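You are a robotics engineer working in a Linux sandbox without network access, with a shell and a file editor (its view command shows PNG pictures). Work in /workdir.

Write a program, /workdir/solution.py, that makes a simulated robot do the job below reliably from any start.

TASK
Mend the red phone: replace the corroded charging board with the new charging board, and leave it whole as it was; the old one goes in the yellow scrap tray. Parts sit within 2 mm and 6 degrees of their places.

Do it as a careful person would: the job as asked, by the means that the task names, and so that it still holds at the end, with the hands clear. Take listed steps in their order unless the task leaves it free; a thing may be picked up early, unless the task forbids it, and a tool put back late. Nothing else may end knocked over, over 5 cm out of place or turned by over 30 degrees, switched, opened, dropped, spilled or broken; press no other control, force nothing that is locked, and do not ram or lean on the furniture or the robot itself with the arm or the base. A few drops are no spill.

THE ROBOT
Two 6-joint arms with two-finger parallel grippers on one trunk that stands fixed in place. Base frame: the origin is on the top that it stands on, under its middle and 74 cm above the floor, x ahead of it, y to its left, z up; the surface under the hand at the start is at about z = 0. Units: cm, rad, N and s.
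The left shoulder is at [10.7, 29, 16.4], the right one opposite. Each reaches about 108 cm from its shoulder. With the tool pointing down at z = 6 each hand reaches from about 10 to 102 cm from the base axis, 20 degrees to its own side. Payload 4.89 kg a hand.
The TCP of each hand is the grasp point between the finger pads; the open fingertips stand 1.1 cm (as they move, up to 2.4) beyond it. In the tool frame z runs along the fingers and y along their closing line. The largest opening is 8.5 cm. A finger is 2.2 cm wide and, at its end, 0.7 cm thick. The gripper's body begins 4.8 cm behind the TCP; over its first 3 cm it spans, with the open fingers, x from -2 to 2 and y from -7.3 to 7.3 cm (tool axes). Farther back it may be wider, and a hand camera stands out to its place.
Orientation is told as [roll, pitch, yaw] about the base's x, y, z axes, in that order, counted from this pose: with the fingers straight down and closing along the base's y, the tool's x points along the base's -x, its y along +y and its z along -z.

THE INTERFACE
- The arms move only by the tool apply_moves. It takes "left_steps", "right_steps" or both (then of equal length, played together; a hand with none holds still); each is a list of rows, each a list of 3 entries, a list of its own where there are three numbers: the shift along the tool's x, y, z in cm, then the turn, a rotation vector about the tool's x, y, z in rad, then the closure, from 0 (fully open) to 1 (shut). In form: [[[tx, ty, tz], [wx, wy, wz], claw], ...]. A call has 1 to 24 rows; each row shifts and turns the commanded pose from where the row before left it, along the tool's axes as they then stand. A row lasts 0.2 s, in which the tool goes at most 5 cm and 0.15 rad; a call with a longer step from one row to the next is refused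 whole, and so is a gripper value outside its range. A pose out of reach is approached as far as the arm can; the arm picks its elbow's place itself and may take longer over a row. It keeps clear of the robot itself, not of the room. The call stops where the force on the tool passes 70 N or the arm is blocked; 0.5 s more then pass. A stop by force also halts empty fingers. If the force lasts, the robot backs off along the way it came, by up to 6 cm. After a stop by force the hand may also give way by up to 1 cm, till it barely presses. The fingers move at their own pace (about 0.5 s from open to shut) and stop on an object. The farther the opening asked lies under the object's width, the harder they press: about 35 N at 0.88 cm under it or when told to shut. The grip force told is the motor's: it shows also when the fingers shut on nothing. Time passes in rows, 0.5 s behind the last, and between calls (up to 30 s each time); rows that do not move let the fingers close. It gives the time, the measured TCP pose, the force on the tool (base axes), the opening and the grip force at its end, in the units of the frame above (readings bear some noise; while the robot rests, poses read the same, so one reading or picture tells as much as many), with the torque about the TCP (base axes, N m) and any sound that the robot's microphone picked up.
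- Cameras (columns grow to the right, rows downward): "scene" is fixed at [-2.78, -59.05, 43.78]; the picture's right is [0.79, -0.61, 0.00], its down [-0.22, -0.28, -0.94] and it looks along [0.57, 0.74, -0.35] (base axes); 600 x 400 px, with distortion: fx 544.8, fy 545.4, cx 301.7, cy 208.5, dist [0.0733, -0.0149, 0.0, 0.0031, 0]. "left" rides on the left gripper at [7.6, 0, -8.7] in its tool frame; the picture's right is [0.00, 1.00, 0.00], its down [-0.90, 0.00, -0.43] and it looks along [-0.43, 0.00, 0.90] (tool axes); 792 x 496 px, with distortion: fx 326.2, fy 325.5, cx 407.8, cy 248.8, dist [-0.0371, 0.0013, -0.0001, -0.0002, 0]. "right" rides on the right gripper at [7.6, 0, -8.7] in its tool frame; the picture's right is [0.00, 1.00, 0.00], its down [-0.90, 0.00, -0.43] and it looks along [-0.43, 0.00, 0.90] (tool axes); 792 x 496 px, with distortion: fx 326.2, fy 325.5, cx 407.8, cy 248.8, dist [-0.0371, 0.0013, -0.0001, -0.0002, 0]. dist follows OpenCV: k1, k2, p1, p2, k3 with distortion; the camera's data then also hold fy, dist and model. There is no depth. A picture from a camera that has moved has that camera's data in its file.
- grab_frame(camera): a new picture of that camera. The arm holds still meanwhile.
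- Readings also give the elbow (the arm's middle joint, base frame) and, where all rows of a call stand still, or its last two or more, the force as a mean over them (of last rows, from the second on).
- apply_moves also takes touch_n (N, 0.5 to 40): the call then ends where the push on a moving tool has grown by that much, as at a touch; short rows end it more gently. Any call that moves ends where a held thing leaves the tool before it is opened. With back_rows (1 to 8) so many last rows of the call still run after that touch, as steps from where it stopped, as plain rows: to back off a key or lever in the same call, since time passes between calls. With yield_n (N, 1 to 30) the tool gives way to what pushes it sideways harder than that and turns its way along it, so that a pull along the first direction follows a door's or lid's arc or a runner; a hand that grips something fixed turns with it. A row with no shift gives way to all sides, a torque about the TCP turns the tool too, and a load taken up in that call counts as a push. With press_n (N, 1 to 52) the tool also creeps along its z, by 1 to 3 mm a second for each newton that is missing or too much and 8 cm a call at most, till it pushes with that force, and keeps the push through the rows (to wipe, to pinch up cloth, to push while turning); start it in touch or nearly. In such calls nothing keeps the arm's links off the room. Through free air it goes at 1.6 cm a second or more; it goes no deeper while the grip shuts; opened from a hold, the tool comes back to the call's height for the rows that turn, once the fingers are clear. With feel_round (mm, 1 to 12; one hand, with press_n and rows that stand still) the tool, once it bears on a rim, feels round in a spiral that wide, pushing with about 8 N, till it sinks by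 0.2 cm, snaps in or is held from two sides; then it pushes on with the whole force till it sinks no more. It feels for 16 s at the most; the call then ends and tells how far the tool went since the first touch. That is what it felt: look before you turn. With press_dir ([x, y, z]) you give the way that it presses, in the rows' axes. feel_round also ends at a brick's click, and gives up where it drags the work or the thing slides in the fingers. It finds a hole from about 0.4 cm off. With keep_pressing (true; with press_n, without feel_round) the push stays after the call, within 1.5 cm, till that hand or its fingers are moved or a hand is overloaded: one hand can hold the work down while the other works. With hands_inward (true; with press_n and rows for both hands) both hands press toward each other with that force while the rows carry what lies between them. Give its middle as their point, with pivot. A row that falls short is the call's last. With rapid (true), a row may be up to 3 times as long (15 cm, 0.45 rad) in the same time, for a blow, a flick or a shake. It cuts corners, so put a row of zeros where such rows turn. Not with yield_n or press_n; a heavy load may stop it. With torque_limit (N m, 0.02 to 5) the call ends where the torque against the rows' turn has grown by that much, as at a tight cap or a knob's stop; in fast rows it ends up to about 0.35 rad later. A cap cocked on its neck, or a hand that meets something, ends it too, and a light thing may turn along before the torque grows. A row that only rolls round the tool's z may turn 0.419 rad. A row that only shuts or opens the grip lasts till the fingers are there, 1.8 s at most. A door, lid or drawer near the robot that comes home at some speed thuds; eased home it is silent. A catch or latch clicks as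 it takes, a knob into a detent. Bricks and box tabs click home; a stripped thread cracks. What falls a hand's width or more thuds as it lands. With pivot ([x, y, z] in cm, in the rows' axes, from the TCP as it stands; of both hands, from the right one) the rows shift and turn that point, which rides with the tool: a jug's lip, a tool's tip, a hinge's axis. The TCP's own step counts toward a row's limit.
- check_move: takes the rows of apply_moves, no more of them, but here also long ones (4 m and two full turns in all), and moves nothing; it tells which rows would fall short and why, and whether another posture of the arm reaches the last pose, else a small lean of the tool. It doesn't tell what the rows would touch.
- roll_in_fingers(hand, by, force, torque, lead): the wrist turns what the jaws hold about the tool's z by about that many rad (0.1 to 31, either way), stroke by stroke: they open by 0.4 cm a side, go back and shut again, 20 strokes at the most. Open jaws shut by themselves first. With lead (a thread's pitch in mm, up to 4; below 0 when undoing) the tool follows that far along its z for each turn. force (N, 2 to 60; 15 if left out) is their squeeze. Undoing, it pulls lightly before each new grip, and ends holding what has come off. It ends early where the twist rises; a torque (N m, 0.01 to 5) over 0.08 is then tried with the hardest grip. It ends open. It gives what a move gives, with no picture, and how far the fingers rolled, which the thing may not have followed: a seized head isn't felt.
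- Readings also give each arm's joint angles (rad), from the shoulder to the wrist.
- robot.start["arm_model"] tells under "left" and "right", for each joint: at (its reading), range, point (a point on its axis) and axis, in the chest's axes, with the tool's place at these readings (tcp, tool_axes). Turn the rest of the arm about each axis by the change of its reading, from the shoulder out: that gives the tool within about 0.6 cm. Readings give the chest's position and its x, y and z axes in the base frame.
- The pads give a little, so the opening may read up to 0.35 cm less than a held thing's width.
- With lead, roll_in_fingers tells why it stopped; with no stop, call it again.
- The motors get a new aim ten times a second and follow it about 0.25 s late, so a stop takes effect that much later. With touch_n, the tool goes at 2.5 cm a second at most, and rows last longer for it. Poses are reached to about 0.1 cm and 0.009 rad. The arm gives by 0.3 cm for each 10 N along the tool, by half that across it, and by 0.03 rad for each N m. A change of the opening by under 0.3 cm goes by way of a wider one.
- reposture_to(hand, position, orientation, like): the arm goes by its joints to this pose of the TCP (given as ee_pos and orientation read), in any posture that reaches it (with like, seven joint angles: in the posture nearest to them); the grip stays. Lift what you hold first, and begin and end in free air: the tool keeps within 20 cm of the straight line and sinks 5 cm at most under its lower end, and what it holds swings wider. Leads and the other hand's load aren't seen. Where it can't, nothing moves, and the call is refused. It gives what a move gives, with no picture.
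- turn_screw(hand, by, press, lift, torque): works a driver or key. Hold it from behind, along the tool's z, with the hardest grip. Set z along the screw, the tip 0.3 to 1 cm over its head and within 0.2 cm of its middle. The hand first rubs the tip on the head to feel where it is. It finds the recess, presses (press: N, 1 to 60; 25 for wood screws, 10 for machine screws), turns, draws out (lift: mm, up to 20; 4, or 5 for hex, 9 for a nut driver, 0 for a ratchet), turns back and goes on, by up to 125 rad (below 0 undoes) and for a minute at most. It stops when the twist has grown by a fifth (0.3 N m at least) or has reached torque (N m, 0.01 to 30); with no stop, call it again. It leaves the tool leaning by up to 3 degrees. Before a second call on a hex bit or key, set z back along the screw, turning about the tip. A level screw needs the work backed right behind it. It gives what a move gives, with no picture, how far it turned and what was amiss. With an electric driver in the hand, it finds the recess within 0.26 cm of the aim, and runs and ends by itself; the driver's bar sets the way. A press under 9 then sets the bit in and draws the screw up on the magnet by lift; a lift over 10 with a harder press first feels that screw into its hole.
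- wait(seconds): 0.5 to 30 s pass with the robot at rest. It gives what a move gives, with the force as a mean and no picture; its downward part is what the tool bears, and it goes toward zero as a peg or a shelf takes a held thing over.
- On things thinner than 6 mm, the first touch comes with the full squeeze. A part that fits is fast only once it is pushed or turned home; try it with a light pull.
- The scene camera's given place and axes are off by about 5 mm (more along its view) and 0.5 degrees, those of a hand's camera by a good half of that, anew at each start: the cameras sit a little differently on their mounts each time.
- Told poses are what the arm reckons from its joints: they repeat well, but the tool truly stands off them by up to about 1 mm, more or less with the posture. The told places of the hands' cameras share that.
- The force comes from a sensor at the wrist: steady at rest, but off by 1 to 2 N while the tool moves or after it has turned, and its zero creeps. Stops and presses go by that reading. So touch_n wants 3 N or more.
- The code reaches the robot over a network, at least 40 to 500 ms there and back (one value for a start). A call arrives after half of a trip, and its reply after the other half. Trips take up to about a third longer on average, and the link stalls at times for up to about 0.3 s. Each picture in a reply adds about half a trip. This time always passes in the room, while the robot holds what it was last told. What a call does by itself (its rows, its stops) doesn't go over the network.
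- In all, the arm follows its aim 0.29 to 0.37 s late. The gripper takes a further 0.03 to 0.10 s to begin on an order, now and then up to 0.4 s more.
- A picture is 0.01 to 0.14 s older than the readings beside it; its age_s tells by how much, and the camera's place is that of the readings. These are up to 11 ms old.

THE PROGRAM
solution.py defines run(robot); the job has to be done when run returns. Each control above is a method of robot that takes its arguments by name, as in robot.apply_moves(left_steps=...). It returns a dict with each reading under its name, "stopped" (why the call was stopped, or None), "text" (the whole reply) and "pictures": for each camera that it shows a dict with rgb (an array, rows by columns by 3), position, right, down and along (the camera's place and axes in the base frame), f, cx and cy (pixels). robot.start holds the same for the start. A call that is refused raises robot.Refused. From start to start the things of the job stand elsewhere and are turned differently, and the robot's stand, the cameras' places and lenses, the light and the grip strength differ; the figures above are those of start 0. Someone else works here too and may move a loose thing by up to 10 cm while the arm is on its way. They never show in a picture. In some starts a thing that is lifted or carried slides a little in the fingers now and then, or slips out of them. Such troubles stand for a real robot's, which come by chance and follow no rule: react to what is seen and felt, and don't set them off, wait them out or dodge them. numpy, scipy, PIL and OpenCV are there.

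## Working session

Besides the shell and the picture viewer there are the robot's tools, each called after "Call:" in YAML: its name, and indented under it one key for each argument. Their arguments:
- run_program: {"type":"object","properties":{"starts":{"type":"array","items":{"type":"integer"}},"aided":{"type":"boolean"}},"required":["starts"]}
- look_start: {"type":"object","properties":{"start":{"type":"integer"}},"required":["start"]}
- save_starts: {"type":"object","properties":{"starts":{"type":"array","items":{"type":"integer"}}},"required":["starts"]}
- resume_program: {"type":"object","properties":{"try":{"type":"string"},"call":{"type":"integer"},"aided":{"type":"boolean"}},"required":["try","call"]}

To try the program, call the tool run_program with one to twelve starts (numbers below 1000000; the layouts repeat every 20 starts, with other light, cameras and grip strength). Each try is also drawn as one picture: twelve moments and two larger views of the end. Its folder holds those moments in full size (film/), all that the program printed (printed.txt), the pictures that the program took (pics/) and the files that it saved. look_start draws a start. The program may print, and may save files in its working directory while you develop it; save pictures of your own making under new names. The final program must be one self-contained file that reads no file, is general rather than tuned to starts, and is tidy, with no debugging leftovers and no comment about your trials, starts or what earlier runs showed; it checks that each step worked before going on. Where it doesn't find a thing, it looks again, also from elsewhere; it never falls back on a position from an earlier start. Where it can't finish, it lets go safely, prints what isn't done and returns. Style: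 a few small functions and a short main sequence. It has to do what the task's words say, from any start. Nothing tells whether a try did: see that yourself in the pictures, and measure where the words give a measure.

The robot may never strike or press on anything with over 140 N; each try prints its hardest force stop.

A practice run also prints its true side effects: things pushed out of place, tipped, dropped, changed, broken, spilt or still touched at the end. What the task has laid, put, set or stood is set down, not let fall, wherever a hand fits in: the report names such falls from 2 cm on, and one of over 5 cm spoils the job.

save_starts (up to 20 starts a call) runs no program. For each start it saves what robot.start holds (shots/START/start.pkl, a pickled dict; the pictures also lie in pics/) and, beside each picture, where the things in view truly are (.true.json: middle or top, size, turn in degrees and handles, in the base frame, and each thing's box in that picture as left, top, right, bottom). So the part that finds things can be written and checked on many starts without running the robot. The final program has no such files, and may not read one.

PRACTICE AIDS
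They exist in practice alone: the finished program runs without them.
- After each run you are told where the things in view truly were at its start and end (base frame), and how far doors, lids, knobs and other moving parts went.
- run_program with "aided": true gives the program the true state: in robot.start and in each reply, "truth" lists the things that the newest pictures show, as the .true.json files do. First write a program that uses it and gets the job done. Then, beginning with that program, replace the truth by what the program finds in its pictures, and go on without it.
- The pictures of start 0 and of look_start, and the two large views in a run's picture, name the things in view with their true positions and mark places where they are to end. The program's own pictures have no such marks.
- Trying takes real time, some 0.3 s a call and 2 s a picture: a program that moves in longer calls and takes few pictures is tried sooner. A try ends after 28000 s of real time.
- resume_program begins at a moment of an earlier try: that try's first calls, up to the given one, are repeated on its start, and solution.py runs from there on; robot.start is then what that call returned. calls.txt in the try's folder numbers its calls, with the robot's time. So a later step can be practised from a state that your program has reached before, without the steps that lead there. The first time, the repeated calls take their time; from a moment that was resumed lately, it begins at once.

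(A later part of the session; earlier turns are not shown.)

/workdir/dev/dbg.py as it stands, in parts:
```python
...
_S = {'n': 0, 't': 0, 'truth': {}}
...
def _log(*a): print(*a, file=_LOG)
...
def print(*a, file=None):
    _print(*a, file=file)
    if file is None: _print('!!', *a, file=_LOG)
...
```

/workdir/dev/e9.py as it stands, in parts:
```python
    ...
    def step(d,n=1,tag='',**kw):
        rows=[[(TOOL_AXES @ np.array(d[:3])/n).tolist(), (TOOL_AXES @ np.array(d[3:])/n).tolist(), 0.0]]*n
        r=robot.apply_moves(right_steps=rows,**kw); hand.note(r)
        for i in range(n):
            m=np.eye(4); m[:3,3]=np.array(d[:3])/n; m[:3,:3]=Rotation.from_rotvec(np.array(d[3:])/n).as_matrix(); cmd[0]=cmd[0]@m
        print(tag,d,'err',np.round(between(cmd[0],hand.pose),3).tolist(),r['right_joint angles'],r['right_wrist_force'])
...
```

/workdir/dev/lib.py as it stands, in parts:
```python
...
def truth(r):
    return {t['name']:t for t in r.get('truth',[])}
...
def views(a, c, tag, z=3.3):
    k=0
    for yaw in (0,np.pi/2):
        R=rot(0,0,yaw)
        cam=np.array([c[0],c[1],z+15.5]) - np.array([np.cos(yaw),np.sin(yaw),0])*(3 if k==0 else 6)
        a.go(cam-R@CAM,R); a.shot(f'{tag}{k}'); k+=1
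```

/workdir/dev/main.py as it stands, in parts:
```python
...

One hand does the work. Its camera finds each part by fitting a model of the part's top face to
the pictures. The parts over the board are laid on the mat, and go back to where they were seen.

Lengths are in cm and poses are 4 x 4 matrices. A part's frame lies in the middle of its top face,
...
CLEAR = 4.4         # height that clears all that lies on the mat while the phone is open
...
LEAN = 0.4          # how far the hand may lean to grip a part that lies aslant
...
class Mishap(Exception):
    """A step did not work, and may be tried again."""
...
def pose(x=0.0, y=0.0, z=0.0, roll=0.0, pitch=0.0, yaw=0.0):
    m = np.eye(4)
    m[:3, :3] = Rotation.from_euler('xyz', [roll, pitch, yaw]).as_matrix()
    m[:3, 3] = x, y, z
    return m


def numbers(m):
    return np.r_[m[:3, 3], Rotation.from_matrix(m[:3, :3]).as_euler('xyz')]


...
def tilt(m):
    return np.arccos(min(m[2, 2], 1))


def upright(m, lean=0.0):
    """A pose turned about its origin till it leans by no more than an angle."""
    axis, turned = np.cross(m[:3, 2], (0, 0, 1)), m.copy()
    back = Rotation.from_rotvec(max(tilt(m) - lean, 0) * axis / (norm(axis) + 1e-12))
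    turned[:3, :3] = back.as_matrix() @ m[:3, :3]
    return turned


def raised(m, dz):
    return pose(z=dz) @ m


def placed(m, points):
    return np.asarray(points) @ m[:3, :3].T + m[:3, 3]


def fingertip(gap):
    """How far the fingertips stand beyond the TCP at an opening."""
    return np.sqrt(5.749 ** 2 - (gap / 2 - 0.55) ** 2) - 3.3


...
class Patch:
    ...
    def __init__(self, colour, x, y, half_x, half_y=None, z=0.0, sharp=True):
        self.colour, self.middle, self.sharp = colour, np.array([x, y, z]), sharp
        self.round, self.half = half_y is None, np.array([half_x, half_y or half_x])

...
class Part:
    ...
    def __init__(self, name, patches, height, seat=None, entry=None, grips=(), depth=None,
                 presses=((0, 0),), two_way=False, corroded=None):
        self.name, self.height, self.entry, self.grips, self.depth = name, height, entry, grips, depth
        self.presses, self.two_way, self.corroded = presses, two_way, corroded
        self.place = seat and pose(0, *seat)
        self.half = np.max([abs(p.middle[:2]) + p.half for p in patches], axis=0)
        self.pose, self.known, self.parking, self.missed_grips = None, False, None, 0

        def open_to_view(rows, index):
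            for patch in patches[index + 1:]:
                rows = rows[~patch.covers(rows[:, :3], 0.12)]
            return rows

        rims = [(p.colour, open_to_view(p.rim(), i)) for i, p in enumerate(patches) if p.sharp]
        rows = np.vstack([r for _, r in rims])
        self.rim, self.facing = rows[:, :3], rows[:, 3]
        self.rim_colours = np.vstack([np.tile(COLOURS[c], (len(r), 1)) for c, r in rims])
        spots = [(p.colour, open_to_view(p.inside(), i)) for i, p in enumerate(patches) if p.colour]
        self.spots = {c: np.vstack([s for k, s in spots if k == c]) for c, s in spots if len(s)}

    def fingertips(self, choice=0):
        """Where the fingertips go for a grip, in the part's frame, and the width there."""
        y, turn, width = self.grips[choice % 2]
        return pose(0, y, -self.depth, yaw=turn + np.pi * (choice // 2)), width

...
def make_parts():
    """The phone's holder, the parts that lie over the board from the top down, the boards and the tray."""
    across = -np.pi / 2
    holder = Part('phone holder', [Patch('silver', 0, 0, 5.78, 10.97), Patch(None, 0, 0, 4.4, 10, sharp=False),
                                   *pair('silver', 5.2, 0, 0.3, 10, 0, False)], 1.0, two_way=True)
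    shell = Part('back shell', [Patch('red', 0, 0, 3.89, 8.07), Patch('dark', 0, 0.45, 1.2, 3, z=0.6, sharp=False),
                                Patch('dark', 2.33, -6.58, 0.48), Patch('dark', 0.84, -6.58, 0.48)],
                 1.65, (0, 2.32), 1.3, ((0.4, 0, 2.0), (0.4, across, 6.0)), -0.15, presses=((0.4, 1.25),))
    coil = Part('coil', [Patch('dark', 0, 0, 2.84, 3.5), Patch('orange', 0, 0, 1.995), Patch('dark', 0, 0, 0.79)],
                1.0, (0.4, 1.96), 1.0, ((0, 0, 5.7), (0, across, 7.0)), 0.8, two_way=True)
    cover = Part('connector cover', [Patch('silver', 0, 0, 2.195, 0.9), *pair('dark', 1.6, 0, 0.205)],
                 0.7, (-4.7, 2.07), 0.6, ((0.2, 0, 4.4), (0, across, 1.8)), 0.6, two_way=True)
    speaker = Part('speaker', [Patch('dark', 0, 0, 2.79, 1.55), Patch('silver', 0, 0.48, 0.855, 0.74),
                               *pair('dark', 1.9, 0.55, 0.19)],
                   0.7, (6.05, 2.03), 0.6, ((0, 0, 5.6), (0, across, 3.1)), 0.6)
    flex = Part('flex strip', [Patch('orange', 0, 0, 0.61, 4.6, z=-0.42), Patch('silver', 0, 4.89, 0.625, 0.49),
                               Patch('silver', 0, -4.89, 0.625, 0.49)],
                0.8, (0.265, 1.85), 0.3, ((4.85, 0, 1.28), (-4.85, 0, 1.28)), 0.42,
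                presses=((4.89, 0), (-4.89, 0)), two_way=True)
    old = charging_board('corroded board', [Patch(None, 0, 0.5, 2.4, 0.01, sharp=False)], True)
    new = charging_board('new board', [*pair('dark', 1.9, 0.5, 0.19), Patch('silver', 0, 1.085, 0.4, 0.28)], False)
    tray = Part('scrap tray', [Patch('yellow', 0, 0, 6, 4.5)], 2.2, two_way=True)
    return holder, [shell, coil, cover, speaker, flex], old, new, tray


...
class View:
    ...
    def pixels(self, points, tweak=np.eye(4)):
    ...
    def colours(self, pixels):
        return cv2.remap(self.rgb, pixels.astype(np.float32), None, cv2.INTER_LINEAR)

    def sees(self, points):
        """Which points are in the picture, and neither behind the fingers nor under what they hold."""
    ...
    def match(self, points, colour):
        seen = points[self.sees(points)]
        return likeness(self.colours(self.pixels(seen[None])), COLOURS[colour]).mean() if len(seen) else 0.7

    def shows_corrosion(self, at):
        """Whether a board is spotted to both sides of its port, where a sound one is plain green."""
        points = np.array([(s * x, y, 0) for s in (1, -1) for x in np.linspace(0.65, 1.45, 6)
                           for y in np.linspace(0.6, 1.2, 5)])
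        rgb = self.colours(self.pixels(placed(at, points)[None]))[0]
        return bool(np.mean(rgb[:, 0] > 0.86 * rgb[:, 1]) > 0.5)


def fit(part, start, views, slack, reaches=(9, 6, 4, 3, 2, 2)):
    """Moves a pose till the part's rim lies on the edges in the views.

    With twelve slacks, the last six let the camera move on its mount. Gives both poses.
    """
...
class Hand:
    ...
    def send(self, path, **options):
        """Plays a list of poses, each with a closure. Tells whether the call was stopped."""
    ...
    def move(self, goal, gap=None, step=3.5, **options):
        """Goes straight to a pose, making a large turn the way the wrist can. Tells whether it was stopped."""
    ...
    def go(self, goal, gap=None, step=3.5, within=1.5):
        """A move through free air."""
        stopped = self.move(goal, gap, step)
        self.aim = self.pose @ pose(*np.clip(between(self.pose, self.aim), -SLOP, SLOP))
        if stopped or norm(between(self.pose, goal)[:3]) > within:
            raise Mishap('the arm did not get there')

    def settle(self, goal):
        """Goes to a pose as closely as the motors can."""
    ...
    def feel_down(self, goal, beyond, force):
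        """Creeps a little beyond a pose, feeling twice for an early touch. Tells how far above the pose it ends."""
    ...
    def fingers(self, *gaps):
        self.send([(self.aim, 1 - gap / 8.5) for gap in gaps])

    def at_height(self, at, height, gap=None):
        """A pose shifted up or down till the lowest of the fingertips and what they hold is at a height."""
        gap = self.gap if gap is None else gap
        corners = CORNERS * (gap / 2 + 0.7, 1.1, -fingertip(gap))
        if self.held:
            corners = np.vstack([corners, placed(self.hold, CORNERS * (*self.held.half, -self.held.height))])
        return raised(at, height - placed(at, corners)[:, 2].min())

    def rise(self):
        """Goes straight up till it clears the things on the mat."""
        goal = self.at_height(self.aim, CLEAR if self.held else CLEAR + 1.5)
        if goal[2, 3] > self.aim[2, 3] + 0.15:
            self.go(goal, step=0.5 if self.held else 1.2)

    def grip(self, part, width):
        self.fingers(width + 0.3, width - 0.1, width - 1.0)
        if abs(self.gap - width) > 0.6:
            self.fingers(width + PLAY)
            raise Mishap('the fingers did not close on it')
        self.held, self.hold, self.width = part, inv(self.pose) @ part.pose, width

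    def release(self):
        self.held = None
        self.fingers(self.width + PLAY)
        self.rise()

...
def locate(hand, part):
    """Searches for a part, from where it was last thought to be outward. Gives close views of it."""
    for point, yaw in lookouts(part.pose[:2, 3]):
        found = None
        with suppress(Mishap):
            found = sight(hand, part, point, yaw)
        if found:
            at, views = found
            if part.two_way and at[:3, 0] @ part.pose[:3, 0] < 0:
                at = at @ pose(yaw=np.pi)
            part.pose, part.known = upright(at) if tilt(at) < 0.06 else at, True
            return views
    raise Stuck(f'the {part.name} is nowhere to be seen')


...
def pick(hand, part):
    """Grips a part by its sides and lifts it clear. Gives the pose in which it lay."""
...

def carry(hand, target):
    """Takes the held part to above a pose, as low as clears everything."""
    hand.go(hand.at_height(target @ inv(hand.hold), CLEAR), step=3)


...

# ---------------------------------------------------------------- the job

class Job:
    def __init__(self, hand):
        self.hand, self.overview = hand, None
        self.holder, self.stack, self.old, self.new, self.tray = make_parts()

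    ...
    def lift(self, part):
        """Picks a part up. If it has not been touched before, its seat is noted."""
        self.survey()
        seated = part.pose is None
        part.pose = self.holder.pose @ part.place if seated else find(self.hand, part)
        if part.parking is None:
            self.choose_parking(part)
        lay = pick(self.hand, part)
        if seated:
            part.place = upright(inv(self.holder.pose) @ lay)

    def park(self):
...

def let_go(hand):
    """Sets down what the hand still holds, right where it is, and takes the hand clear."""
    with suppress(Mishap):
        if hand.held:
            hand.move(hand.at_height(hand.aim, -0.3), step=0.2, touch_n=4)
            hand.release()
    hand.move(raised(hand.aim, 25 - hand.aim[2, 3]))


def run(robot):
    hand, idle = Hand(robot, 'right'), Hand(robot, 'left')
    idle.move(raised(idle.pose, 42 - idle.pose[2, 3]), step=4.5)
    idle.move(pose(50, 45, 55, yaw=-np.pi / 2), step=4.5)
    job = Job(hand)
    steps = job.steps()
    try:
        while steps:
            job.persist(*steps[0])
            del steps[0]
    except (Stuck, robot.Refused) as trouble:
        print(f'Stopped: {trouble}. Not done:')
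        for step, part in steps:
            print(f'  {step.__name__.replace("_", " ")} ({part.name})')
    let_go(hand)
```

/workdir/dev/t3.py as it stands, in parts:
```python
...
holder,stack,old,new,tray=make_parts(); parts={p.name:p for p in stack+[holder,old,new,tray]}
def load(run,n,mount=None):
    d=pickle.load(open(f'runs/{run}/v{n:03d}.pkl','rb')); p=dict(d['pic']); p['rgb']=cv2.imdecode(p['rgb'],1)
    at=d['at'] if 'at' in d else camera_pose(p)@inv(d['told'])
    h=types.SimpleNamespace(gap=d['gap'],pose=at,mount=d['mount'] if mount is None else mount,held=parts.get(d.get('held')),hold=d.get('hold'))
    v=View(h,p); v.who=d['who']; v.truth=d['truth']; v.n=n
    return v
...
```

View /workdir/dev/o.png

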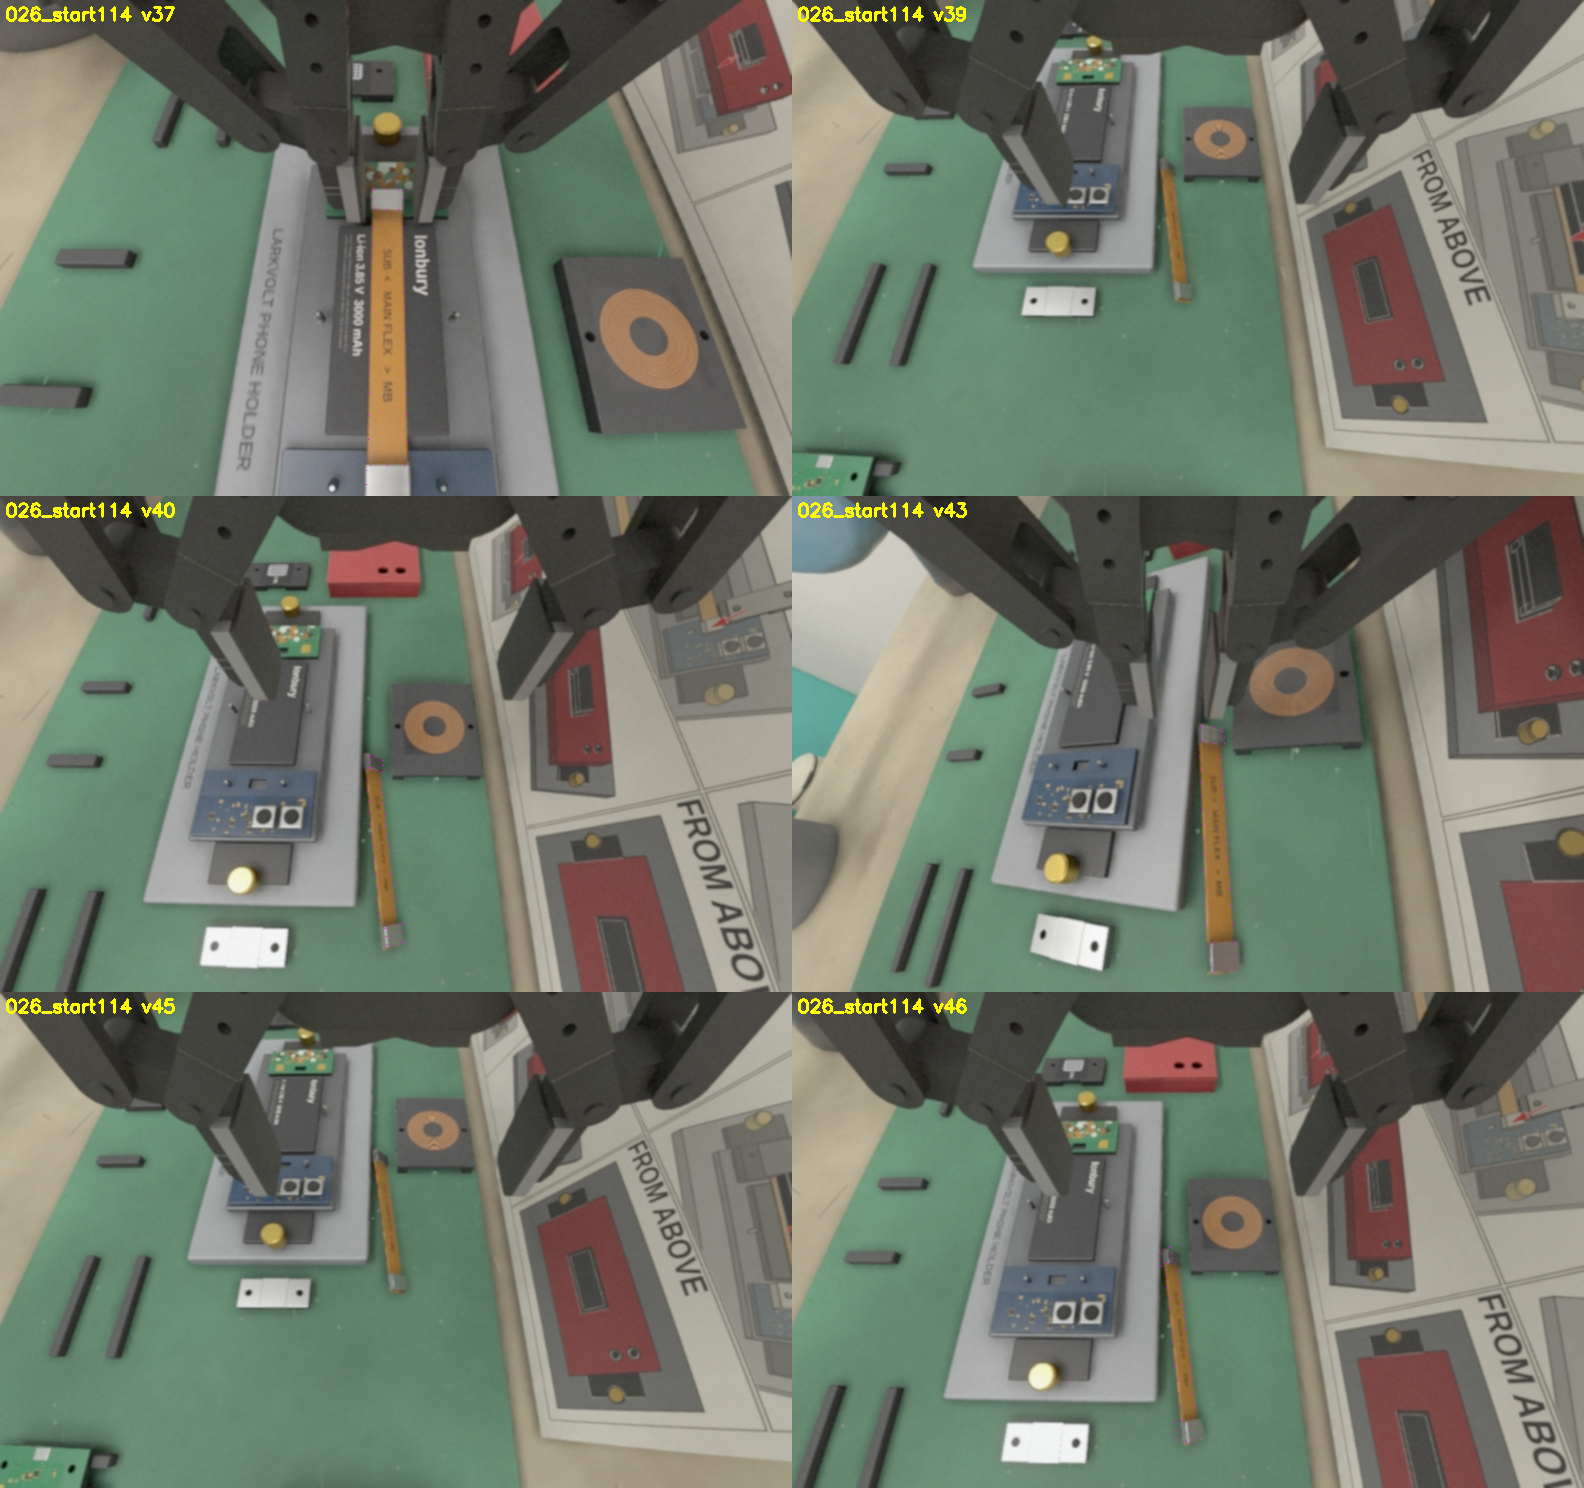

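```bash
cd /workdir; cat > dev/t13.py <<'EOF'
import sys; sys.path.insert(0,'dev')
from t3 import *
def feat(v,at):
    out=[]
    for y in (4.89,-4.89):
        xs,ys=np.meshgrid(np.linspace(-0.55,0.55,12),np.linspace(-0.42,0.42,9))
        pts=placed(at,np.stack([xs,ys+y,0*xs],-1))
        if not v.sees(pts).all(): continue
        b=v.colours(v.pixels(pts)).mean(-1)
        out.append((round(float(np.percentile(b,20))),round(float(np.percentile(b,90))),round(float(b[3:6,4:8].mean())),round(float(np.percentile(b,20)/np.percentile(b,90)),2)))
    return out
for run in sys.argv[1:]:
    for f in sorted(glob.glob(f'runs/{run}/f*.pkl')):
        d=pickle.load(open(f,'rb'))
        if d['part']!='flex strip' or d['at'] is None or 'measure' in d['who']: continue
        for n in d['views']:
            v=load(run,n); t=v.truth.get('brown flex strip')
            print(run,n,d['who'][-22:],round(tilt(d['at']),2),t and t['tilt'],feat(v,d['at']))
EOF
python3 dev/t13.py 024_start7 023_start7 023_start14 023_start3 024_start3 | cut -c1-150 | awk 'NR%1==0' | head -90
```

```text
024_start7 50 take_out/pick/confirm 0.0 0 [(113, 121, 116, 0.93), (147, 187, 162, 0.78)]
024_start7 51 take_out/pick/confirm 0.0 0 [(114, 123, 121, 0.93), (145, 190, 155, 0.76)]
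024_start7 52 take_out/locate/sight 0.06 2 [(123, 139, 130, 0.89), (108, 119, 110, 0.91)]
024_start7 53 take_out/locate/sight 0.03 2 [(132, 138, 134, 0.96), (100, 112, 101, 0.9)]
024_start7 54 take_out/locate/sight 0.03 2 [(120, 126, 121, 0.96), (153, 194, 171, 0.79)]
024_start7 57 take_out/pick/confirm 0.0 2 [(117, 121, 120, 0.96), (141, 177, 150, 0.8)]
024_start7 58 take_out/pick/confirm 0.0 2 [(117, 124, 122, 0.94), (132, 179, 142, 0.74)]
024_start7 59 /park/set_down/confirm 0.0 0 [(108, 118, 109, 0.91), (148, 165, 149, 0.9)]
024_start7 94 put_in/locate/sight 0.04 0 [(121, 131, 128, 0.92), (166, 175, 169, 0.95)]
024_start7 95 put_in/locate/sight 0.06 0 [(114, 120, 118, 0.96), (130, 135, 133, 0.96)]
024_start7 96 put_in/locate/sight 0.06 0 [(125, 131, 128, 0.95), (172, 182, 175, 0.94)]
024_start7 97 put_in/pick/confirm 0.06 0 [(112, 114, 112, 0.98), (159, 187, 163, 0.85)]
024_start7 98 put_in/pick/confirm 0.06 0 [(114, 124, 121, 0.92)]
024_start7 101 put_in/locate/sight 0.04 180 [(41, 107, 47, 0.39), (48, 131, 47, 0.37)]
024_start7 102 put_in/locate/sight 0.02 180 [(39, 118, 34, 0.33), (44, 113, 42, 0.39)]
024_start7 103 put_in/locate/sight 0.02 180 [(40, 105, 38, 0.38), (54, 195, 55, 0.28)]
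024_start7 104 put_in/pick/confirm 0.0 180 [(35, 100, 35, 0.35), (49, 168, 54, 0.29)]
024_start7 107 put_in/locate/sight 0.07 180 [(105, 120, 111, 0.87), (92, 101, 94, 0.91)]
024_start7 108 put_in/locate/sight 0.01 180 [(40, 113, 38, 0.36), (45, 102, 43, 0.44)]
024_start7 109 put_in/locate/sight 0.01 180 [(43, 104, 40, 0.41), (57, 198, 56, 0.29)]
024_start7 110 put_in/pick/confirm 0.0 180 [(42, 112, 39, 0.38), (35, 109, 36, 0.32)]
024_start7 111 put_in/pick/confirm 0.0 180 [(31, 115, 38, 0.27), (32, 94, 35, 0.34)]
024_start7 113 park/set_down/confirm 0.0 180 [(45, 124, 39, 0.37), (43, 121, 41, 0.35)]
024_start7 116 put_in/pick/confirm 0.0 180 [(39, 107, 38, 0.36), (53, 179, 58, 0.3)]
024_start7 117 put_in/pick/confirm 0.0 180 [(32, 97, 35, 0.33)]
024_start7 119 _in/check_seat/confirm 0.03 180 [(41, 109, 41, 0.37), (52, 180, 55, 0.29)]
024_start7 122 put_in/pick/confirm 0.03 180 [(34, 111, 34, 0.31), (50, 169, 54, 0.3)]
024_start7 123 put_in/pick/confirm 0.03 180 [(32, 102, 31, 0.31)]
024_start7 125 park/set_down/confirm 0.0 180 [(41, 101, 40, 0.4), (52, 171, 59, 0.31)]
024_start7 128 put_in/pick/confirm 0.0 180 [(39, 107, 39, 0.37), (53, 176, 58, 0.3)]
024_start7 129 put_in/pick/confirm 0.0 180 [(33, 109, 35, 0.3), (61, 188, 62, 0.32)]
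024_start7 131 _in/check_seat/confirm 0.03 180 [(40, 119, 40, 0.34), (53, 199, 57, 0.27)]
024_start7 134 put_in/pick/confirm 0.03 180 [(34, 104, 34, 0.33), (50, 163, 54, 0.31)]
024_start7 135 put_in/pick/confirm 0.03 180 [(31, 107, 32, 0.29)]
024_start7 137 park/set_down/confirm 0.0 180 [(43, 103, 42, 0.42), (55, 169, 59, 0.33)]
024_start7 140 put_in/pick/confirm 0.0 180 [(38, 106, 37, 0.35), (53, 176, 58, 0.3)]
024_start7 141 put_in/pick/confirm 0.0 180 [(34, 103, 37, 0.33)]
024_start7 143 _in/check_seat/confirm 0.03 180 [(40, 109, 38, 0.37), (51, 190, 53, 0.27)]
024_start7 146 put_in/pick/confirm 0.03 180 [(34, 97, 34, 0.35), (51, 168, 54, 0.3)]
024_start7 147 put_in/pick/confirm 0.03 180 [(31, 99, 32, 0.32)]
024_start7 153 put_in/locate/sight 0.71 132 [(52, 79, 73, 0.66), (37, 69, 50, 0.54)]
024_start7 154 put_in/locate/sight 0.84 132 [(49, 75, 67, 0.66), (38, 71, 50, 0.54)]
024_start7 155 put_in/locate/sight 0.84 132 [(35, 63, 48, 0.56), (48, 101, 81, 0.47)]
024_start7 156 put_in/pick/confirm 0.84 132 [(29, 72, 61, 0.41), (38, 86, 78, 0.44)]
023_start14 43 take_out/pick/confirm 0.0 0 [(122, 128, 126, 0.95), (155, 208, 175, 0.74)]
023_start14 44 take_out/pick/confirm 0.0 0 [(126, 134, 133, 0.94)]
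023_start14 45 take_out/locate/sight 0.03 0 [(127, 144, 130, 0.88), (125, 133, 130, 0.94)]
023_start14 46 take_out/locate/sight 0.02 0 [(134, 140, 136, 0.95), (102, 116, 103, 0.88)]
023_start14 47 take_out/locate/sight 0.02 0 [(107, 112, 108, 0.95), (136, 166, 137, 0.82)]
024_start3 67 take_out/pick/confirm 0.0 0 [(114, 120, 119, 0.95)]
024_start3 68 take_out/pick/confirm 0.0 0 [(117, 127, 126, 0.92)]
024_start3 69 /park/set_down/confirm 0.0 0 [(104, 109, 106, 0.95), (139, 157, 140, 0.89)]
024_start3 108 put_in/pick/confirm 0.0 0 [(104, 114, 106, 0.92), (141, 170, 142, 0.83)]
024_start3 109 put_in/pick/confirm 0.0 0 [(118, 128, 127, 0.92)]
024_start3 116 put_in/locate/sight 0.04 0 [(108, 112, 112, 0.96), (115, 128, 126, 0.9)]
024_start3 117 put_in/locate/sight 0.01 0 [(130, 135, 130, 0.96), (102, 110, 104, 0.93)]
024_start3 118 put_in/locate/sight 0.01 0 [(101, 105, 102, 0.95), (139, 166, 140, 0.83)]
024_start3 119 put_in/pick/confirm 0.0 0 [(108, 111, 110, 0.97), (143, 171, 148, 0.84)]
024_start3 122 put_in/locate/sight 0.01 0 [(116, 122, 116, 0.95), (110, 117, 115, 0.94)]
024_start3 123 put_in/locate/sight 0.02 0 [(128, 136, 129, 0.94), (103, 117, 105, 0.88)]
024_start3 124 put_in/locate/sight 0.02 0 [(103, 110, 103, 0.94), (138, 158, 140, 0.87)]
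024_start3 125 put_in/pick/confirm 0.0 0 [(140, 143, 142, 0.98), (94, 99, 98, 0.95)]
024_start3 126 put_in/pick/confirm 0.0 0 [(147, 151, 148, 0.97), (103, 112, 111, 0.92)]
024_start3 128 park/set_down/confirm 0.0 0 [(138, 145, 141, 0.96), (107, 114, 112, 0.93)]
024_start3 131 put_in/pick/confirm 0.0 0 [(104, 111, 105, 0.94), (143, 164, 141, 0.87)]
024_start3 132 put_in/pick/confirm 0.0 0 [(121, 130, 130, 0.93)]
024_start3 134 _in/check_seat/confirm 0.01 0 [(124, 131, 126, 0.95)]
```

```bash
cd /workdir; cp dev/main.py dev/main_v2.py; python3 - <<'EOF'
import re
s=open('dev/main.py').read()
def rep(a,b,n=1):
    global s
    assert s.count(a)==n,(a,s.count(a))
    s=s.replace(a,b)
rep('''One hand does the work. Its camera finds each part by fitting a model of the part's top face to
the pictures. The parts over the board are laid on the mat, and go back to where they were seen.
''','''The right hand does the work. Its camera finds each part by fitting a model of the part's top face
to the pictures. The parts over the board are laid on the mat, and go back to where they were seen.
The left hand only helps to turn the flex strip right side up, should it fall and roll over.
''')
rep('''                 presses=((0, 0),), two_way=False, corroded=None):''','''                 presses=((0, 0),), two_way=False, corroded=None, rolls=False):''')
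rep('''        self.presses, self.two_way, self.corroded = presses, two_way, corroded
''','''        self.presses, self.two_way, self.corroded, self.rolls = presses, two_way, corroded, rolls
''')
rep('''        self.pose, self.known, self.parking, self.missed_grips = None, False, None, 0
''','''        self.pose, self.known, self.rolled, self.parking, self.missed_grips = None, False, False, None, 0
''')
rep('''presses=((4.89, 0), (-4.89, 0)), two_way=True)''','''presses=((4.89, 0), (-4.89, 0)), two_way=True, rolls=True)''')
rep('''        return bool(np.mean(rgb[:, 0] > 0.86 * rgb[:, 1]) > 0.5)
''','''        return bool(np.mean(rgb[:, 0] > 0.86 * rgb[:, 1]) > 0.5)

    def shows_plugs(self, strip, at):
        """Whether the strip's ends show the dark plugs of its underside."""
        ends = placed(at, [(0, y, z) for y, z in strip.presses])
        return self.match(ends, 'dark') > self.match(ends, 'silver')
''')
rep('''            part.pose, part.known = upright(at) if tilt(at) < 0.06 else at, True
''','''            part.pose, part.known = upright(at) if tilt(at) < 0.06 else at, True
            part.rolled = part.rolls and (abs(at[2, 0]) > LEAN or views[1].shows_plugs(part, at))
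''')
rep('''def carry(hand, target):''','''def pinch(hand, part):
    """Grips an end of a part that has rolled over, from straight above, and lifts it clear."""
    middle = part.pose @ pose(z=-part.height / 2)
    x, y, z = middle[:3, 1]
    part.pose, part.known = pose(*middle[:3, 3], roll=np.arcsin(z), yaw=np.arctan2(-x, y)), False
    goal = part.pose @ part.fingertips(part.missed_grips % 2)[0] @ pose(z=fingertip(2))
    part.missed_grips += 1
    hand.go(hand.at_height(goal, max(CLEAR, middle[2, 3] + 2), 2), gap=2)
    hand.settle(raised(goal, 1.8))
    hand.feel_down(goal, 0.5, 4)
    hand.move(raised(hand.aim, 0.1))
    hand.grip(part, 1.0)
    part.missed_grips = 0
    hand.rise()


def hand_over(giver, taker, point):
    """Passes a pinched part to the other hand, which takes its free end a quarter turn further round."""
    part, middle = giver.held, pose(*point, CLEAR + 2, pitch=np.pi / 4, yaw=-np.pi / 2)
    giver.go(middle @ inv(giver.hold), step=2)
    part.pose = part.pose @ pose(pitch=-np.pi / 2) @ pose(z=part.height / 2)
    goal = part.pose @ pose(0, giver.hold[1, 3], fingertip(1) - 0.7)
    taker.go(goal @ pose(z=6), gap=3.5)
    taker.settle(goal)
    taker.grip(part, 1.0)
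    giver.held = None
    giver.fingers(3)
    giver.go(giver.aim @ pose(z=6))
    giver.go(pose(point[0], point[1] - 25, 25, yaw=-np.pi / 2))


def carry(hand, target):''')
rep('''    def __init__(self, hand):
        self.hand, self.overview = hand, None
''','''    def __init__(self, hand, helper):
        self.hand, self.helper, self.overview = hand, helper, None
''')
rep('''        lay = pick(self.hand, part)
        if seated:
            part.place = upright(inv(self.holder.pose) @ lay)
''','''        if part.rolled:
            self.turn_over(part)
            raise Mishap('it had rolled over, and was given a quarter turn')
        lay = pick(self.hand, part)
        if seated:
            part.place = upright(inv(self.holder.pose) @ lay)

    def turn_over(self, part):
        """Lays a part that has rolled over on its spot of the mat, rolled on by a quarter turn."""
        pinch(self.hand, part)
        try:
            hand_over(self.hand, self.helper, (self.holder.pose[0, 3] + 2, 0))
            carry(self.helper, part.parking)
        finally:
            stand_by(self.helper)
''')
rep('''def let_go(hand):
    """Sets down what the hand still holds, right where it is, and takes the hand clear."""
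    with suppress(Mishap):
        if hand.held:
            hand.move(hand.at_height(hand.aim, -0.3), step=0.2, touch_n=4)
            hand.release()
    hand.move(raised(hand.aim, 25 - hand.aim[2, 3]))


def run(robot):
    hand, idle = Hand(robot, 'right'), Hand(robot, 'left')
    idle.move(raised(idle.pose, 42 - idle.pose[2, 3]), step=4.5)
    idle.move(pose(50, 45, 55, yaw=-np.pi / 2), step=4.5)
    job = Job(hand)
''','''def run(robot):
    hand, helper = Hand(robot, 'right'), Hand(robot, 'left')
    stand_by(helper)
    job = Job(hand, helper)
''')
rep('''    let_go(hand)
''','''    let_go(hand, 25)
''')
rep('''# ---------------------------------------------------------------- the job
''','''def let_go(hand, height):
    """Sets down what the hand still holds, right where it is, and takes the hand up to a height."""
    with suppress(Mishap):
        if hand.held:
            hand.move(hand.at_height(hand.aim, -0.3), step=0.2, touch_n=4)
            hand.release()
    hand.move(raised(hand.aim, height - hand.aim[2, 3]), step=4.5)


def stand_by(helper):
    """Takes the left hand, empty, out of the right one's way."""
    let_go(helper, 42)
    helper.move(pose(50, 45, 55, yaw=-np.pi / 2), step=4.5)


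# ---------------------------------------------------------------- the job
''')
open('dev/main.py','w').write(s)
EOF
cat > dev/flexdrop.py <<'EOF'

# ================= practice only: the strip is taken out and put back again and again, and dropped on the way
_carry = carry
def _drop(hand, target, f):
    a, b = numbers(hand.aim), numbers(hand.at_height(target @ inv(hand.hold), CLEAR)); d = b - a
    d[5] = (d[5] + np.pi) % (2 * np.pi) - np.pi
    n = int(max(norm(d[:3]) / 3, abs(d[5]) / 0.13)) + 1; k = int(f * n)
    path = [(pose(*(a + d * f * (i + 1) / (k + 1))), hand.claw) for i in range(k + 1)]
    w = hand.width; hand.held.pose = path[-1][0] @ hand.hold; part, hand.held = hand.held, None
    hand.send(path[:-1] + [(path[-1][0], 1 - (w + 0.8) / 8.5)])
    hand.send([(hand.aim, 1 - (w + 0.8) / 8.5)])
    _log('!! DROP', part.name, round(f, 2), numbers(part.pose))
    raise Mishap('dropped on purpose')
def carry(hand, target):
    if 'rng' not in _S: _S['rng'] = np.random.default_rng(int(hand.robot.start['pictures']['right']['rgb'].sum()) % 100003)
    if hand.side == 'right' and hand.held.name == 'flex strip' and _S.get('arm'):
        out = _S.pop('arm') == 'take_out'
        f = _S['rng'].uniform(0.35, 0.95)
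        _drop(hand, target, f if out else min(1.25 - f, 0.9))
    return _carry(hand, target)
_persist3 = Job.persist
def _persist4(self, step, part):
    if part.name == 'flex strip':
        _S['arm'] = step.__name__
    try:
        return _persist3(self, step, part)
    finally:
        if part.name == 'flex strip' and step.__name__ == 'put_in': part.pose = None
Job.persist = _persist4
def _steps(self):
    f = self.stack[4]
    return ([(self.find_phone, self.stack[0])] + [(self.take_out, p) for p in self.stack[:4]] + [(self.take_out, f), (self.put_in, f)] * _N)
Job.steps = _steps
_N = 3
EOF
cat dev/main.py dev/dbg.py dev/flexdrop.py > solution.py; python3 -c "import ast;ast.parse(open('solution.py').read())"
```

```text
(no output)
```

Call:
run_program:
  starts: [14,7]
  aided: true

```text
start 14: the program ran to its end; ended at 843 s after 610 calls; force stops 0; side effects: none; picture: runs/027_start14/film.png
truly, at the start (base frame, cm): new charging board middle [22.8, -9.5, 1.7], turned -90.0 degrees; red back shell middle [33.8, 13.5, 3.9], turned -90.0 degrees; fix scrap top [38.8, -16.5, 1.2], turned -90.0 degrees; phone repair leaflet middle [59.0, 13.5, 13.3], turned -90.0 degrees; yellow scrap tray middle [38.8, -16.5, 1.9], turned -90.0 degrees; clamped phone middle [33.8, 13.5, 2.3], turned -90.0 degrees; green repair board middle [31.8, 13.5, 0.8], turned -90.0 degrees
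truly, at the end (base frame, cm): new charging board middle [22.8, -9.5, 1.7], turned -90.0 degrees; brown flex strip middle [33.8, 13.8, 3.3], turned -90.0 degrees; black speaker module middle [31.8, 29.2, 1.1], turned -90.0 degrees; silver connector cover middle [33.7, 0.4, 1.1], turned -90.0 degrees; grey charging coil middle [44.5, 13.9, 1.3], turned -90.0 degrees; red back shell middle [40.3, 34.8, 2.3], turned -90.0 degrees; corroded charging board middle [33.8, 19.6, 3.0], turned -90.0 degrees; fix scrap top [38.8, -16.5, 1.2], turned -90.0 degrees; clamped phone middle [33.8, 13.5, 2.3], turned -90.0 degrees; green repair board middle [31.8, 13.5, 0.8], turned -90.0 degrees; phone repair leaflet middle [59.0, 13.5, 13.3], turned -90.0 degrees; yellow scrap tray middle [38.8, -16.5, 1.9], turned -90.0 degrees
flex strip: dropped on purpose
flex strip: the fingers came down on something
flex strip: dropped on purpose
flex strip: the fingers came down on something
flex strip: it lies askew in the fingers
flex strip: dropped on purpose
flex strip: the fingers came down on something
flex strip: dropped on purpose
flex strip: dropped on purpose
flex strip: dropped on purpose
flex strip: the fingers came down on something
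flex strip: it lies askew in the fingers
END t 842.5

start 7: the program ran to its end; ended at 560 s after 389 calls; force stops 0; side effects: none; picture: runs/027_start7/film.png
truly, at the start (base frame, cm): new charging board middle [27.8, -4.5, 1.7], turned -90.0 degrees; red back shell middle [38.8, 18.5, 3.9], turned -90.0 degrees; fix scrap top [43.8, -11.5, 1.2], turned -90.0 degrees; yellow scrap tray middle [43.8, -11.5, 1.9], turned -90.0 degrees; phone repair leaflet middle [64.6, 23.0, 13.3], turned -90.0 degrees; clamped phone middle [38.8, 18.5, 2.3], turned -90.0 degrees; green repair board middle [36.8, 18.5, 0.8], turned -90.0 degrees
truly, at the end (base frame, cm): new charging board middle [27.8, -4.5, 1.7], turned -90.0 degrees; brown flex strip middle [46.1, 13.8, 1.3], turned -89.0 degrees; black speaker module middle [49.1, 25.9, 1.1], turned -90.0 degrees; silver connector cover middle [38.8, 5.1, 1.1], turned -90.0 degrees; grey charging coil middle [49.5, 18.9, 1.3], turned -90.0 degrees; red back shell middle [38.9, 40.5, 2.3], turned -90.0 degrees; corroded charging board middle [38.8, 24.6, 3.0], turned -90.0 degrees; fix scrap top [43.8, -11.5, 1.2], turned -90.0 degrees; clamped phone middle [38.8, 18.5, 2.3], turned -90.0 degrees; phone repair leaflet middle [64.6, 23.0, 13.3], turned -90.0 degrees; green repair board middle [36.8, 18.5, 0.8], turned -90.0 degrees; yellow scrap tray middle [43.8, -11.5, 1.9], turned -90.0 degrees
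flex strip: dropped on purpose
flex strip: the fingers did not close on it
flex strip: the fingers did not close on it
flex strip: the fingers did not close on it
flex strip: the fingers did not close on it
flex strip: the fingers did not close on it
flex strip: the fingers did not close on it
flex strip: the fingers did not close on it
flex strip: the fingers did not close on it
flex strip: the fingers did not close on it
flex strip: the fingers came down on something
flex strip: the fingers did not close on it
Stopped: the flex strip gave trouble 12 times. Not done:
  take out (flex strip)
  put in (flex strip)
  take out (flex strip)
  put in (flex strip)
  take out (flex strip)
  put in (flex strip)
END t 559.9
```

```bash
cd /workdir; awk '/== take_out flex/,0' runs/027_start7/log.txt | grep -v "survey" | cut -c1-220 | sed -n 8,75p
```

```text
 FIT v31 flex strip take_out/pick/confirm [38.825 18.807  3.616  0.001 -0.     0.002] [0.96] hand [ 0.044 -4.903 -2.164  0.001] TRUE [38.8, 18.8, 3.3] -90.0 0 0.1s
  #130 192.9 take_out/pick/grip/fingers n=3 [38.8, 23.71, 5.78] [0.0, 0.0, 1.569] F [0.1, -0.5, -0.3] gap 1.3 28.3  
  #131 194.6 take_out/pick/rise/go n=4 [38.81, 23.71, 7.32] [0.0, 0.0, 1.569] F [-0.2, -0.5, -0.5] gap 1.3 28.3 pop 
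  #132 197.0 take_out/park/carry n=4 [44.66, 16.67, 7.37] [0.002, -0.002, 1.569] F [-0.1, 0.0, -0.2] gap 2.09 0.0  
  #133 198.2 take_out/park/carry n=1 [44.66, 16.67, 7.37] [0.002, -0.002, 1.569] F [0.0, -0.1, -0.1] gap 2.09 0.1  
!! DROP flex strip 0.68 [44.734 11.843  5.202  0.    -0.     0.004]
!! flex strip: dropped on purpose
  #134 199.3 rise/go n=1 [44.66, 16.68, 8.33] [0.002, -0.004, 1.569] F [0.1, 0.3, -0.8] gap 2.12 0.0  
  #135 201.1 take_out/locate/sight/go n=4 [45.06, 9.82, 20.06] [0.002, -0.004, 1.569] F [0.1, 0.1, -0.4] gap 8.53 0.1  
 FIT v32 flex strip take_out/locate/sight [45.96  13.824  1.382  0.018 -0.43   0.011] [0.95] hand [  0.941   3.949 -18.654   0.016] TRUE [46.1, 13.8, 1.3] -89.0 30 0.5s
  #138 205.4 take_out/locate/sight/go n=2 [46.25, 10.52, 12.23] [0.004, 0.0, 1.569] F [0.0, -0.3, -0.2] gap 8.53 0.0  
  #141 208.7 take_out/locate/sight/go n=2 [46.31, 18.72, 12.27] [0.004, 0.002, 1.569] F [0.2, 0.0, -0.2] gap 8.53 0.0  
 FIT v34 flex strip take_out/locate/sight [45.974 13.752  1.565 -0.007 -0.451  0.021] [0.89, 0.84] hand [ -0.315  -4.91  -10.666  -0.009] TRUE [46.1, 13.8, 1.3] -89.0 30 0.9s
  #150 220.5 take_out/turn_over/pinch/go n=3 [46.02, 18.6, 6.85] [0.007, 0.009, 1.588] F [0.2, -0.5, 0.0] gap 2.02 0.1  
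  #151 222.0 take_out/turn_over/pinch/settle/go n=2 [46.07, 18.6, 5.02] [0.003, 0.007, 1.588] F [0.1, 0.3, 0.0] gap 2.02 0.0  
  #152 224.6 take_out/turn_over/pinch/feel_down n=21 [46.08, 18.59, 4.41] [0.005, 0.007, 1.588] F [0.1, -0.3, 0.6] gap 2.02 0.1  stopped in row 9 (right hand): TOUCH
  #153 226.1 take_out/turn_over/pinch/feel_down n=16 [46.09, 18.59, 4.41] [0.005, 0.007, 1.588] F [0.0, -0.3, 0.9] gap 2.02 0.2  stopped in row 3 (right hand): TOUCH
   FEEL from [ 0.01  -0.025  1.832 -0.001  0.003 -0.001] to [ 0.03  -0.032  1.222]
  #154 227.3 take_out/turn_over/pinch n=1 [45.98, 18.6, 4.52] [0.003, 0.007, 1.588] F [0.0, -0.6, 0.0] gap 2.02 0.1  
  #155 229.4 take_out/turn_over/pinch/grip/fingers n=3 [46.01, 18.6, 4.51] [-0.003, 0.009, 1.586] F [0.0, -0.5, 0.2] gap 0.0 24.1  
  #156 230.7 take_out/turn_over/pinch/grip/fingers n=1 [46.01, 18.61, 4.5] [-0.003, 0.009, 1.586] F [0.4, -0.3, 0.2] gap 1.69 0.1  
!! flex strip: the fingers did not close on it
  #157 232.4 rise/go n=4 [46.02, 18.61, 8.41] [-0.005, 0.009, 1.586] F [-0.4, -0.5, -0.1] gap 1.69 0.0  
  #158 234.0 take_out/locate/sight/go n=3 [46.24, 11.83, 20.0] [0.0, -0.002, 1.569] F [0.0, -0.4, -0.3] gap 8.53 0.0  
 FIT v37 flex strip take_out/locate/sight [45.966 13.857  1.226  0.038 -0.441  0.001] [0.92] hand [ -0.318   2.007 -18.754   0.038] TRUE [46.1, 13.8, 1.3] -89.0 29 0.5s
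  #161 238.6 take_out/locate/sight/go n=2 [46.3, 10.61, 12.27] [0.002, 0.0, 1.569] F [-0.4, -0.1, 0.3] gap 8.53 0.0  
  #164 241.8 take_out/locate/sight/go n=2 [46.26, 18.77, 12.19] [0.0, 0.005, 1.569] F [-0.3, -0.4, 0.3] gap 8.53 0.1  
 FIT v39 flex strip take_out/locate/sight [45.943 13.755  1.535  0.002 -0.45   0.016] [0.89, 0.86] hand [ -0.318  -4.936 -10.685   0.002] TRUE [46.1, 13.8, 1.3] -89.0 29 1.3s
  #173 254.3 take_out/turn_over/pinch/go n=4 [46.2, 8.94, 6.85] [-0.002, -0.007, 1.588] F [-0.6, -0.3, 0.4] gap 2.02 0.0  
  #174 255.6 take_out/turn_over/pinch/settle/go n=2 [46.17, 8.96, 4.92] [-0.002, -0.005, 1.588] F [-0.1, -0.8, 0.1] gap 2.02 0.2  
  #175 258.2 take_out/turn_over/pinch/feel_down n=21 [46.17, 8.98, 4.43] [-0.002, -0.005, 1.588] F [-0.3, 0.3, 1.0] gap 2.02 0.1  stopped in row 9 (right hand): TOUCH
  #176 259.8 take_out/turn_over/pinch/feel_down n=16 [46.18, 8.9, 4.43] [-0.002, -0.005, 1.588] F [-0.3, 0.0, 0.8] gap 2.02 0.0  stopped in row 4 (right hand): TOUCH
   FEEL from [-0.03   0.059  1.744  0.003 -0.002 -0.   ] to [-0.021 -0.002  1.255]
  #177 260.9 take_out/turn_over/pinch n=1 [46.15, 8.9, 4.53] [-0.004, -0.005, 1.588] F [-0.2, 0.3, -0.5] gap 2.02 0.1  
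  #178 262.8 take_out/turn_over/pinch/grip/fingers n=3 [46.15, 8.9, 4.53] [-0.004, -0.005, 1.588] F [-0.2, 0.2, -0.6] gap 0.0 27.5  
  #179 264.2 take_out/turn_over/pinch/grip/fingers n=1 [46.15, 8.9, 4.53] [-0.004, -0.005, 1.588] F [-0.3, 0.0, -0.5] gap 1.69 0.0  
!! flex strip: the fingers did not close on it
  #180 265.9 rise/go n=4 [46.16, 8.89, 8.3] [-0.004, -0.005, 1.588] F [0.1, 0.0, -0.3] gap 1.69 0.1  
  #181 267.6 take_out/locate/sight/go n=3 [46.31, 11.89, 19.95] [0.002, 0.002, 1.569] F [0.0, 0.1, -0.6] gap 8.53 0.0  
 FIT v42 flex strip take_out/locate/sight [45.913 13.798  1.276  0.036 -0.446  0.001] [0.92] hand [ -0.393   1.917 -18.655   0.036] TRUE [46.1, 13.8, 1.3] -89.0 29 0.3s
  #184 271.9 take_out/locate/sight/go n=2 [46.29, 10.54, 12.14] [0.004, 0.0, 1.569] F [0.1, 0.1, -0.6] gap 8.53 0.1  
  #187 275.2 take_out/locate/sight/go n=2 [46.24, 18.73, 12.18] [0.002, 0.005, 1.569] F [0.3, -0.2, -0.4] gap 8.53 0.1  
 FIT v44 flex strip take_out/locate/sight [45.935 13.756  1.569 -0.002 -0.446  0.02 ] [0.89, 0.86] hand [ -0.295  -4.904 -10.651  -0.002] TRUE [46.1, 13.8, 1.3] -89.0 29 1.1s
  #196 287.2 take_out/turn_over/pinch/go n=3 [46.09, 18.59, 6.82] [0.002, 0.003, 1.588] F [0.1, 0.1, -0.4] gap 2.02 0.0  
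  #197 288.6 take_out/turn_over/pinch/settle/go n=2 [46.06, 18.58, 5.02] [-0.002, 0.005, 1.588] F [0.3, -0.1, -0.4] gap 2.02 0.0  
  #198 291.0 take_out/turn_over/pinch/feel_down n=21 [46.07, 18.56, 4.42] [-0.002, 0.005, 1.588] F [-0.5, 0.0, 0.6] gap 2.02 0.1  stopped in row 8 (right hand): TOUCH
  #199 292.5 take_out/turn_over/pinch/feel_down n=16 [46.08, 18.56, 4.42] [-0.002, 0.005, 1.588] F [0.0, 0.0, 0.3] gap 2.02 0.1  stopped in row 3 (right hand): TOUCH
   FEEL from [ 0.042 -0.037  1.811 -0.003 -0.002 -0.001] to [ 0.062 -0.056  1.211]
  #200 293.6 take_out/turn_over/pinch n=1 [46.09, 18.57, 4.53] [-0.002, 0.005, 1.588] F [0.1, 0.0, -0.2] gap 2.02 0.0  
  #201 295.6 take_out/turn_over/pinch/grip/fingers n=3 [46.09, 18.56, 4.52] [-0.002, 0.005, 1.588] F [0.0, 0.2, -0.2] gap 0.0 25.1  
  #202 297.0 take_out/turn_over/pinch/grip/fingers n=1 [46.09, 18.56, 4.52] [-0.002, 0.005, 1.588] F [-0.1, 0.2, -0.1] gap 1.69 0.2  
!! flex strip: the fingers did not close on it
  #203 298.7 rise/go n=4 [46.06, 18.65, 8.41] [-0.002, 0.005, 1.588] F [0.1, 0.1, -0.4] gap 1.69 0.1  
  #204 300.3 take_out/locate/sight/go n=3 [46.27, 11.83, 19.96] [0.004, -0.003, 1.572] F [-0.1, 0.2, -0.5] gap 8.53 0.1  
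 FIT v47 flex strip take_out/locate/sight [45.955 13.807  1.292  0.034 -0.437  0.003] [0.93] hand [ -0.284   1.947 -18.659   0.034] TRUE [46.1, 13.8, 1.3] -89.0 29 0.5s
  #207 304.8 take_out/locate/sight/go n=2 [46.24, 10.59, 12.28] [0.003, 0.0, 1.573] F [-0.4, 0.3, -0.1] gap 8.53 0.1  
  #210 307.9 take_out/locate/sight/go n=2 [46.25, 18.72, 12.19] [0.003, 0.003, 1.573] F [0.2, 0.3, -0.2] gap 8.53 0.1  
 FIT v49 flex strip take_out/locate/sight [45.956 13.762  1.52   0.001 -0.438  0.018] [0.88, 0.87] hand [ -0.267  -4.918 -10.711   0.001] TRUE [46.1, 13.8, 1.3] -89.0 29 1.0s
  #219 319.9 take_out/turn_over/pinch/go n=4 [46.2, 8.93, 6.81] [0.002, -0.004, 1.59] F [0.5, 0.2, -0.5] gap 2.05 0.1  
  #220 321.2 take_out/turn_over/pinch/settle/go n=2 [46.15, 8.95, 4.99] [-0.002, -0.002, 1.594] F [0.3, 0.3, 0.2] gap 2.05 0.0  
  #221 322.3 take_out/turn_over/pinch/settle/go n=1 [46.16, 8.95, 4.97] [-0.002, -0.002, 1.594] F [-0.2, 0.2, -0.1] gap 2.05 0.0  
  #222 324.8 take_out/turn_over/pinch/feel_down n=21 [46.19, 8.93, 4.44] [0.0, -0.002, 1.594] F [-0.1, 0.0, 1.1] gap 2.05 0.1  stopped in row 8 (right hand): TOUCH
  #223 326.4 take_out/turn_over/pinch/feel_down n=17 [46.2, 8.93, 4.44] [0.0, -0.002, 1.594] F [0.2, 0.0, 0.7] gap 2.05 0.2  stopped in row 4 (right hand): TOUCH
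   FEEL from [-0.053  0.038  1.803  0.001 -0.002  0.005] to [-0.013  0.017  1.273]
  #224 327.7 take_out/turn_over/pinch n=1 [46.18, 8.95, 4.52] [-0.002, -0.002, 1.594] F [0.3, 0.1, 0.1] gap 2.05 0.0  
  #225 329.6 take_out/turn_over/pinch/grip/fingers n=3 [46.18, 8.95, 4.51] [-0.002, -0.002, 1.594] F [0.0, 0.3, 0.0] gap 0.0 26.9  
  #226 331.2 take_out/turn_over/pinch/grip/fingers n=1 [46.18, 8.95, 4.51] [-0.002, -0.002, 1.594] F [0.2, 0.0, 0.2] gap 1.69 0.0  
!! flex strip: the fingers did not close on it
```

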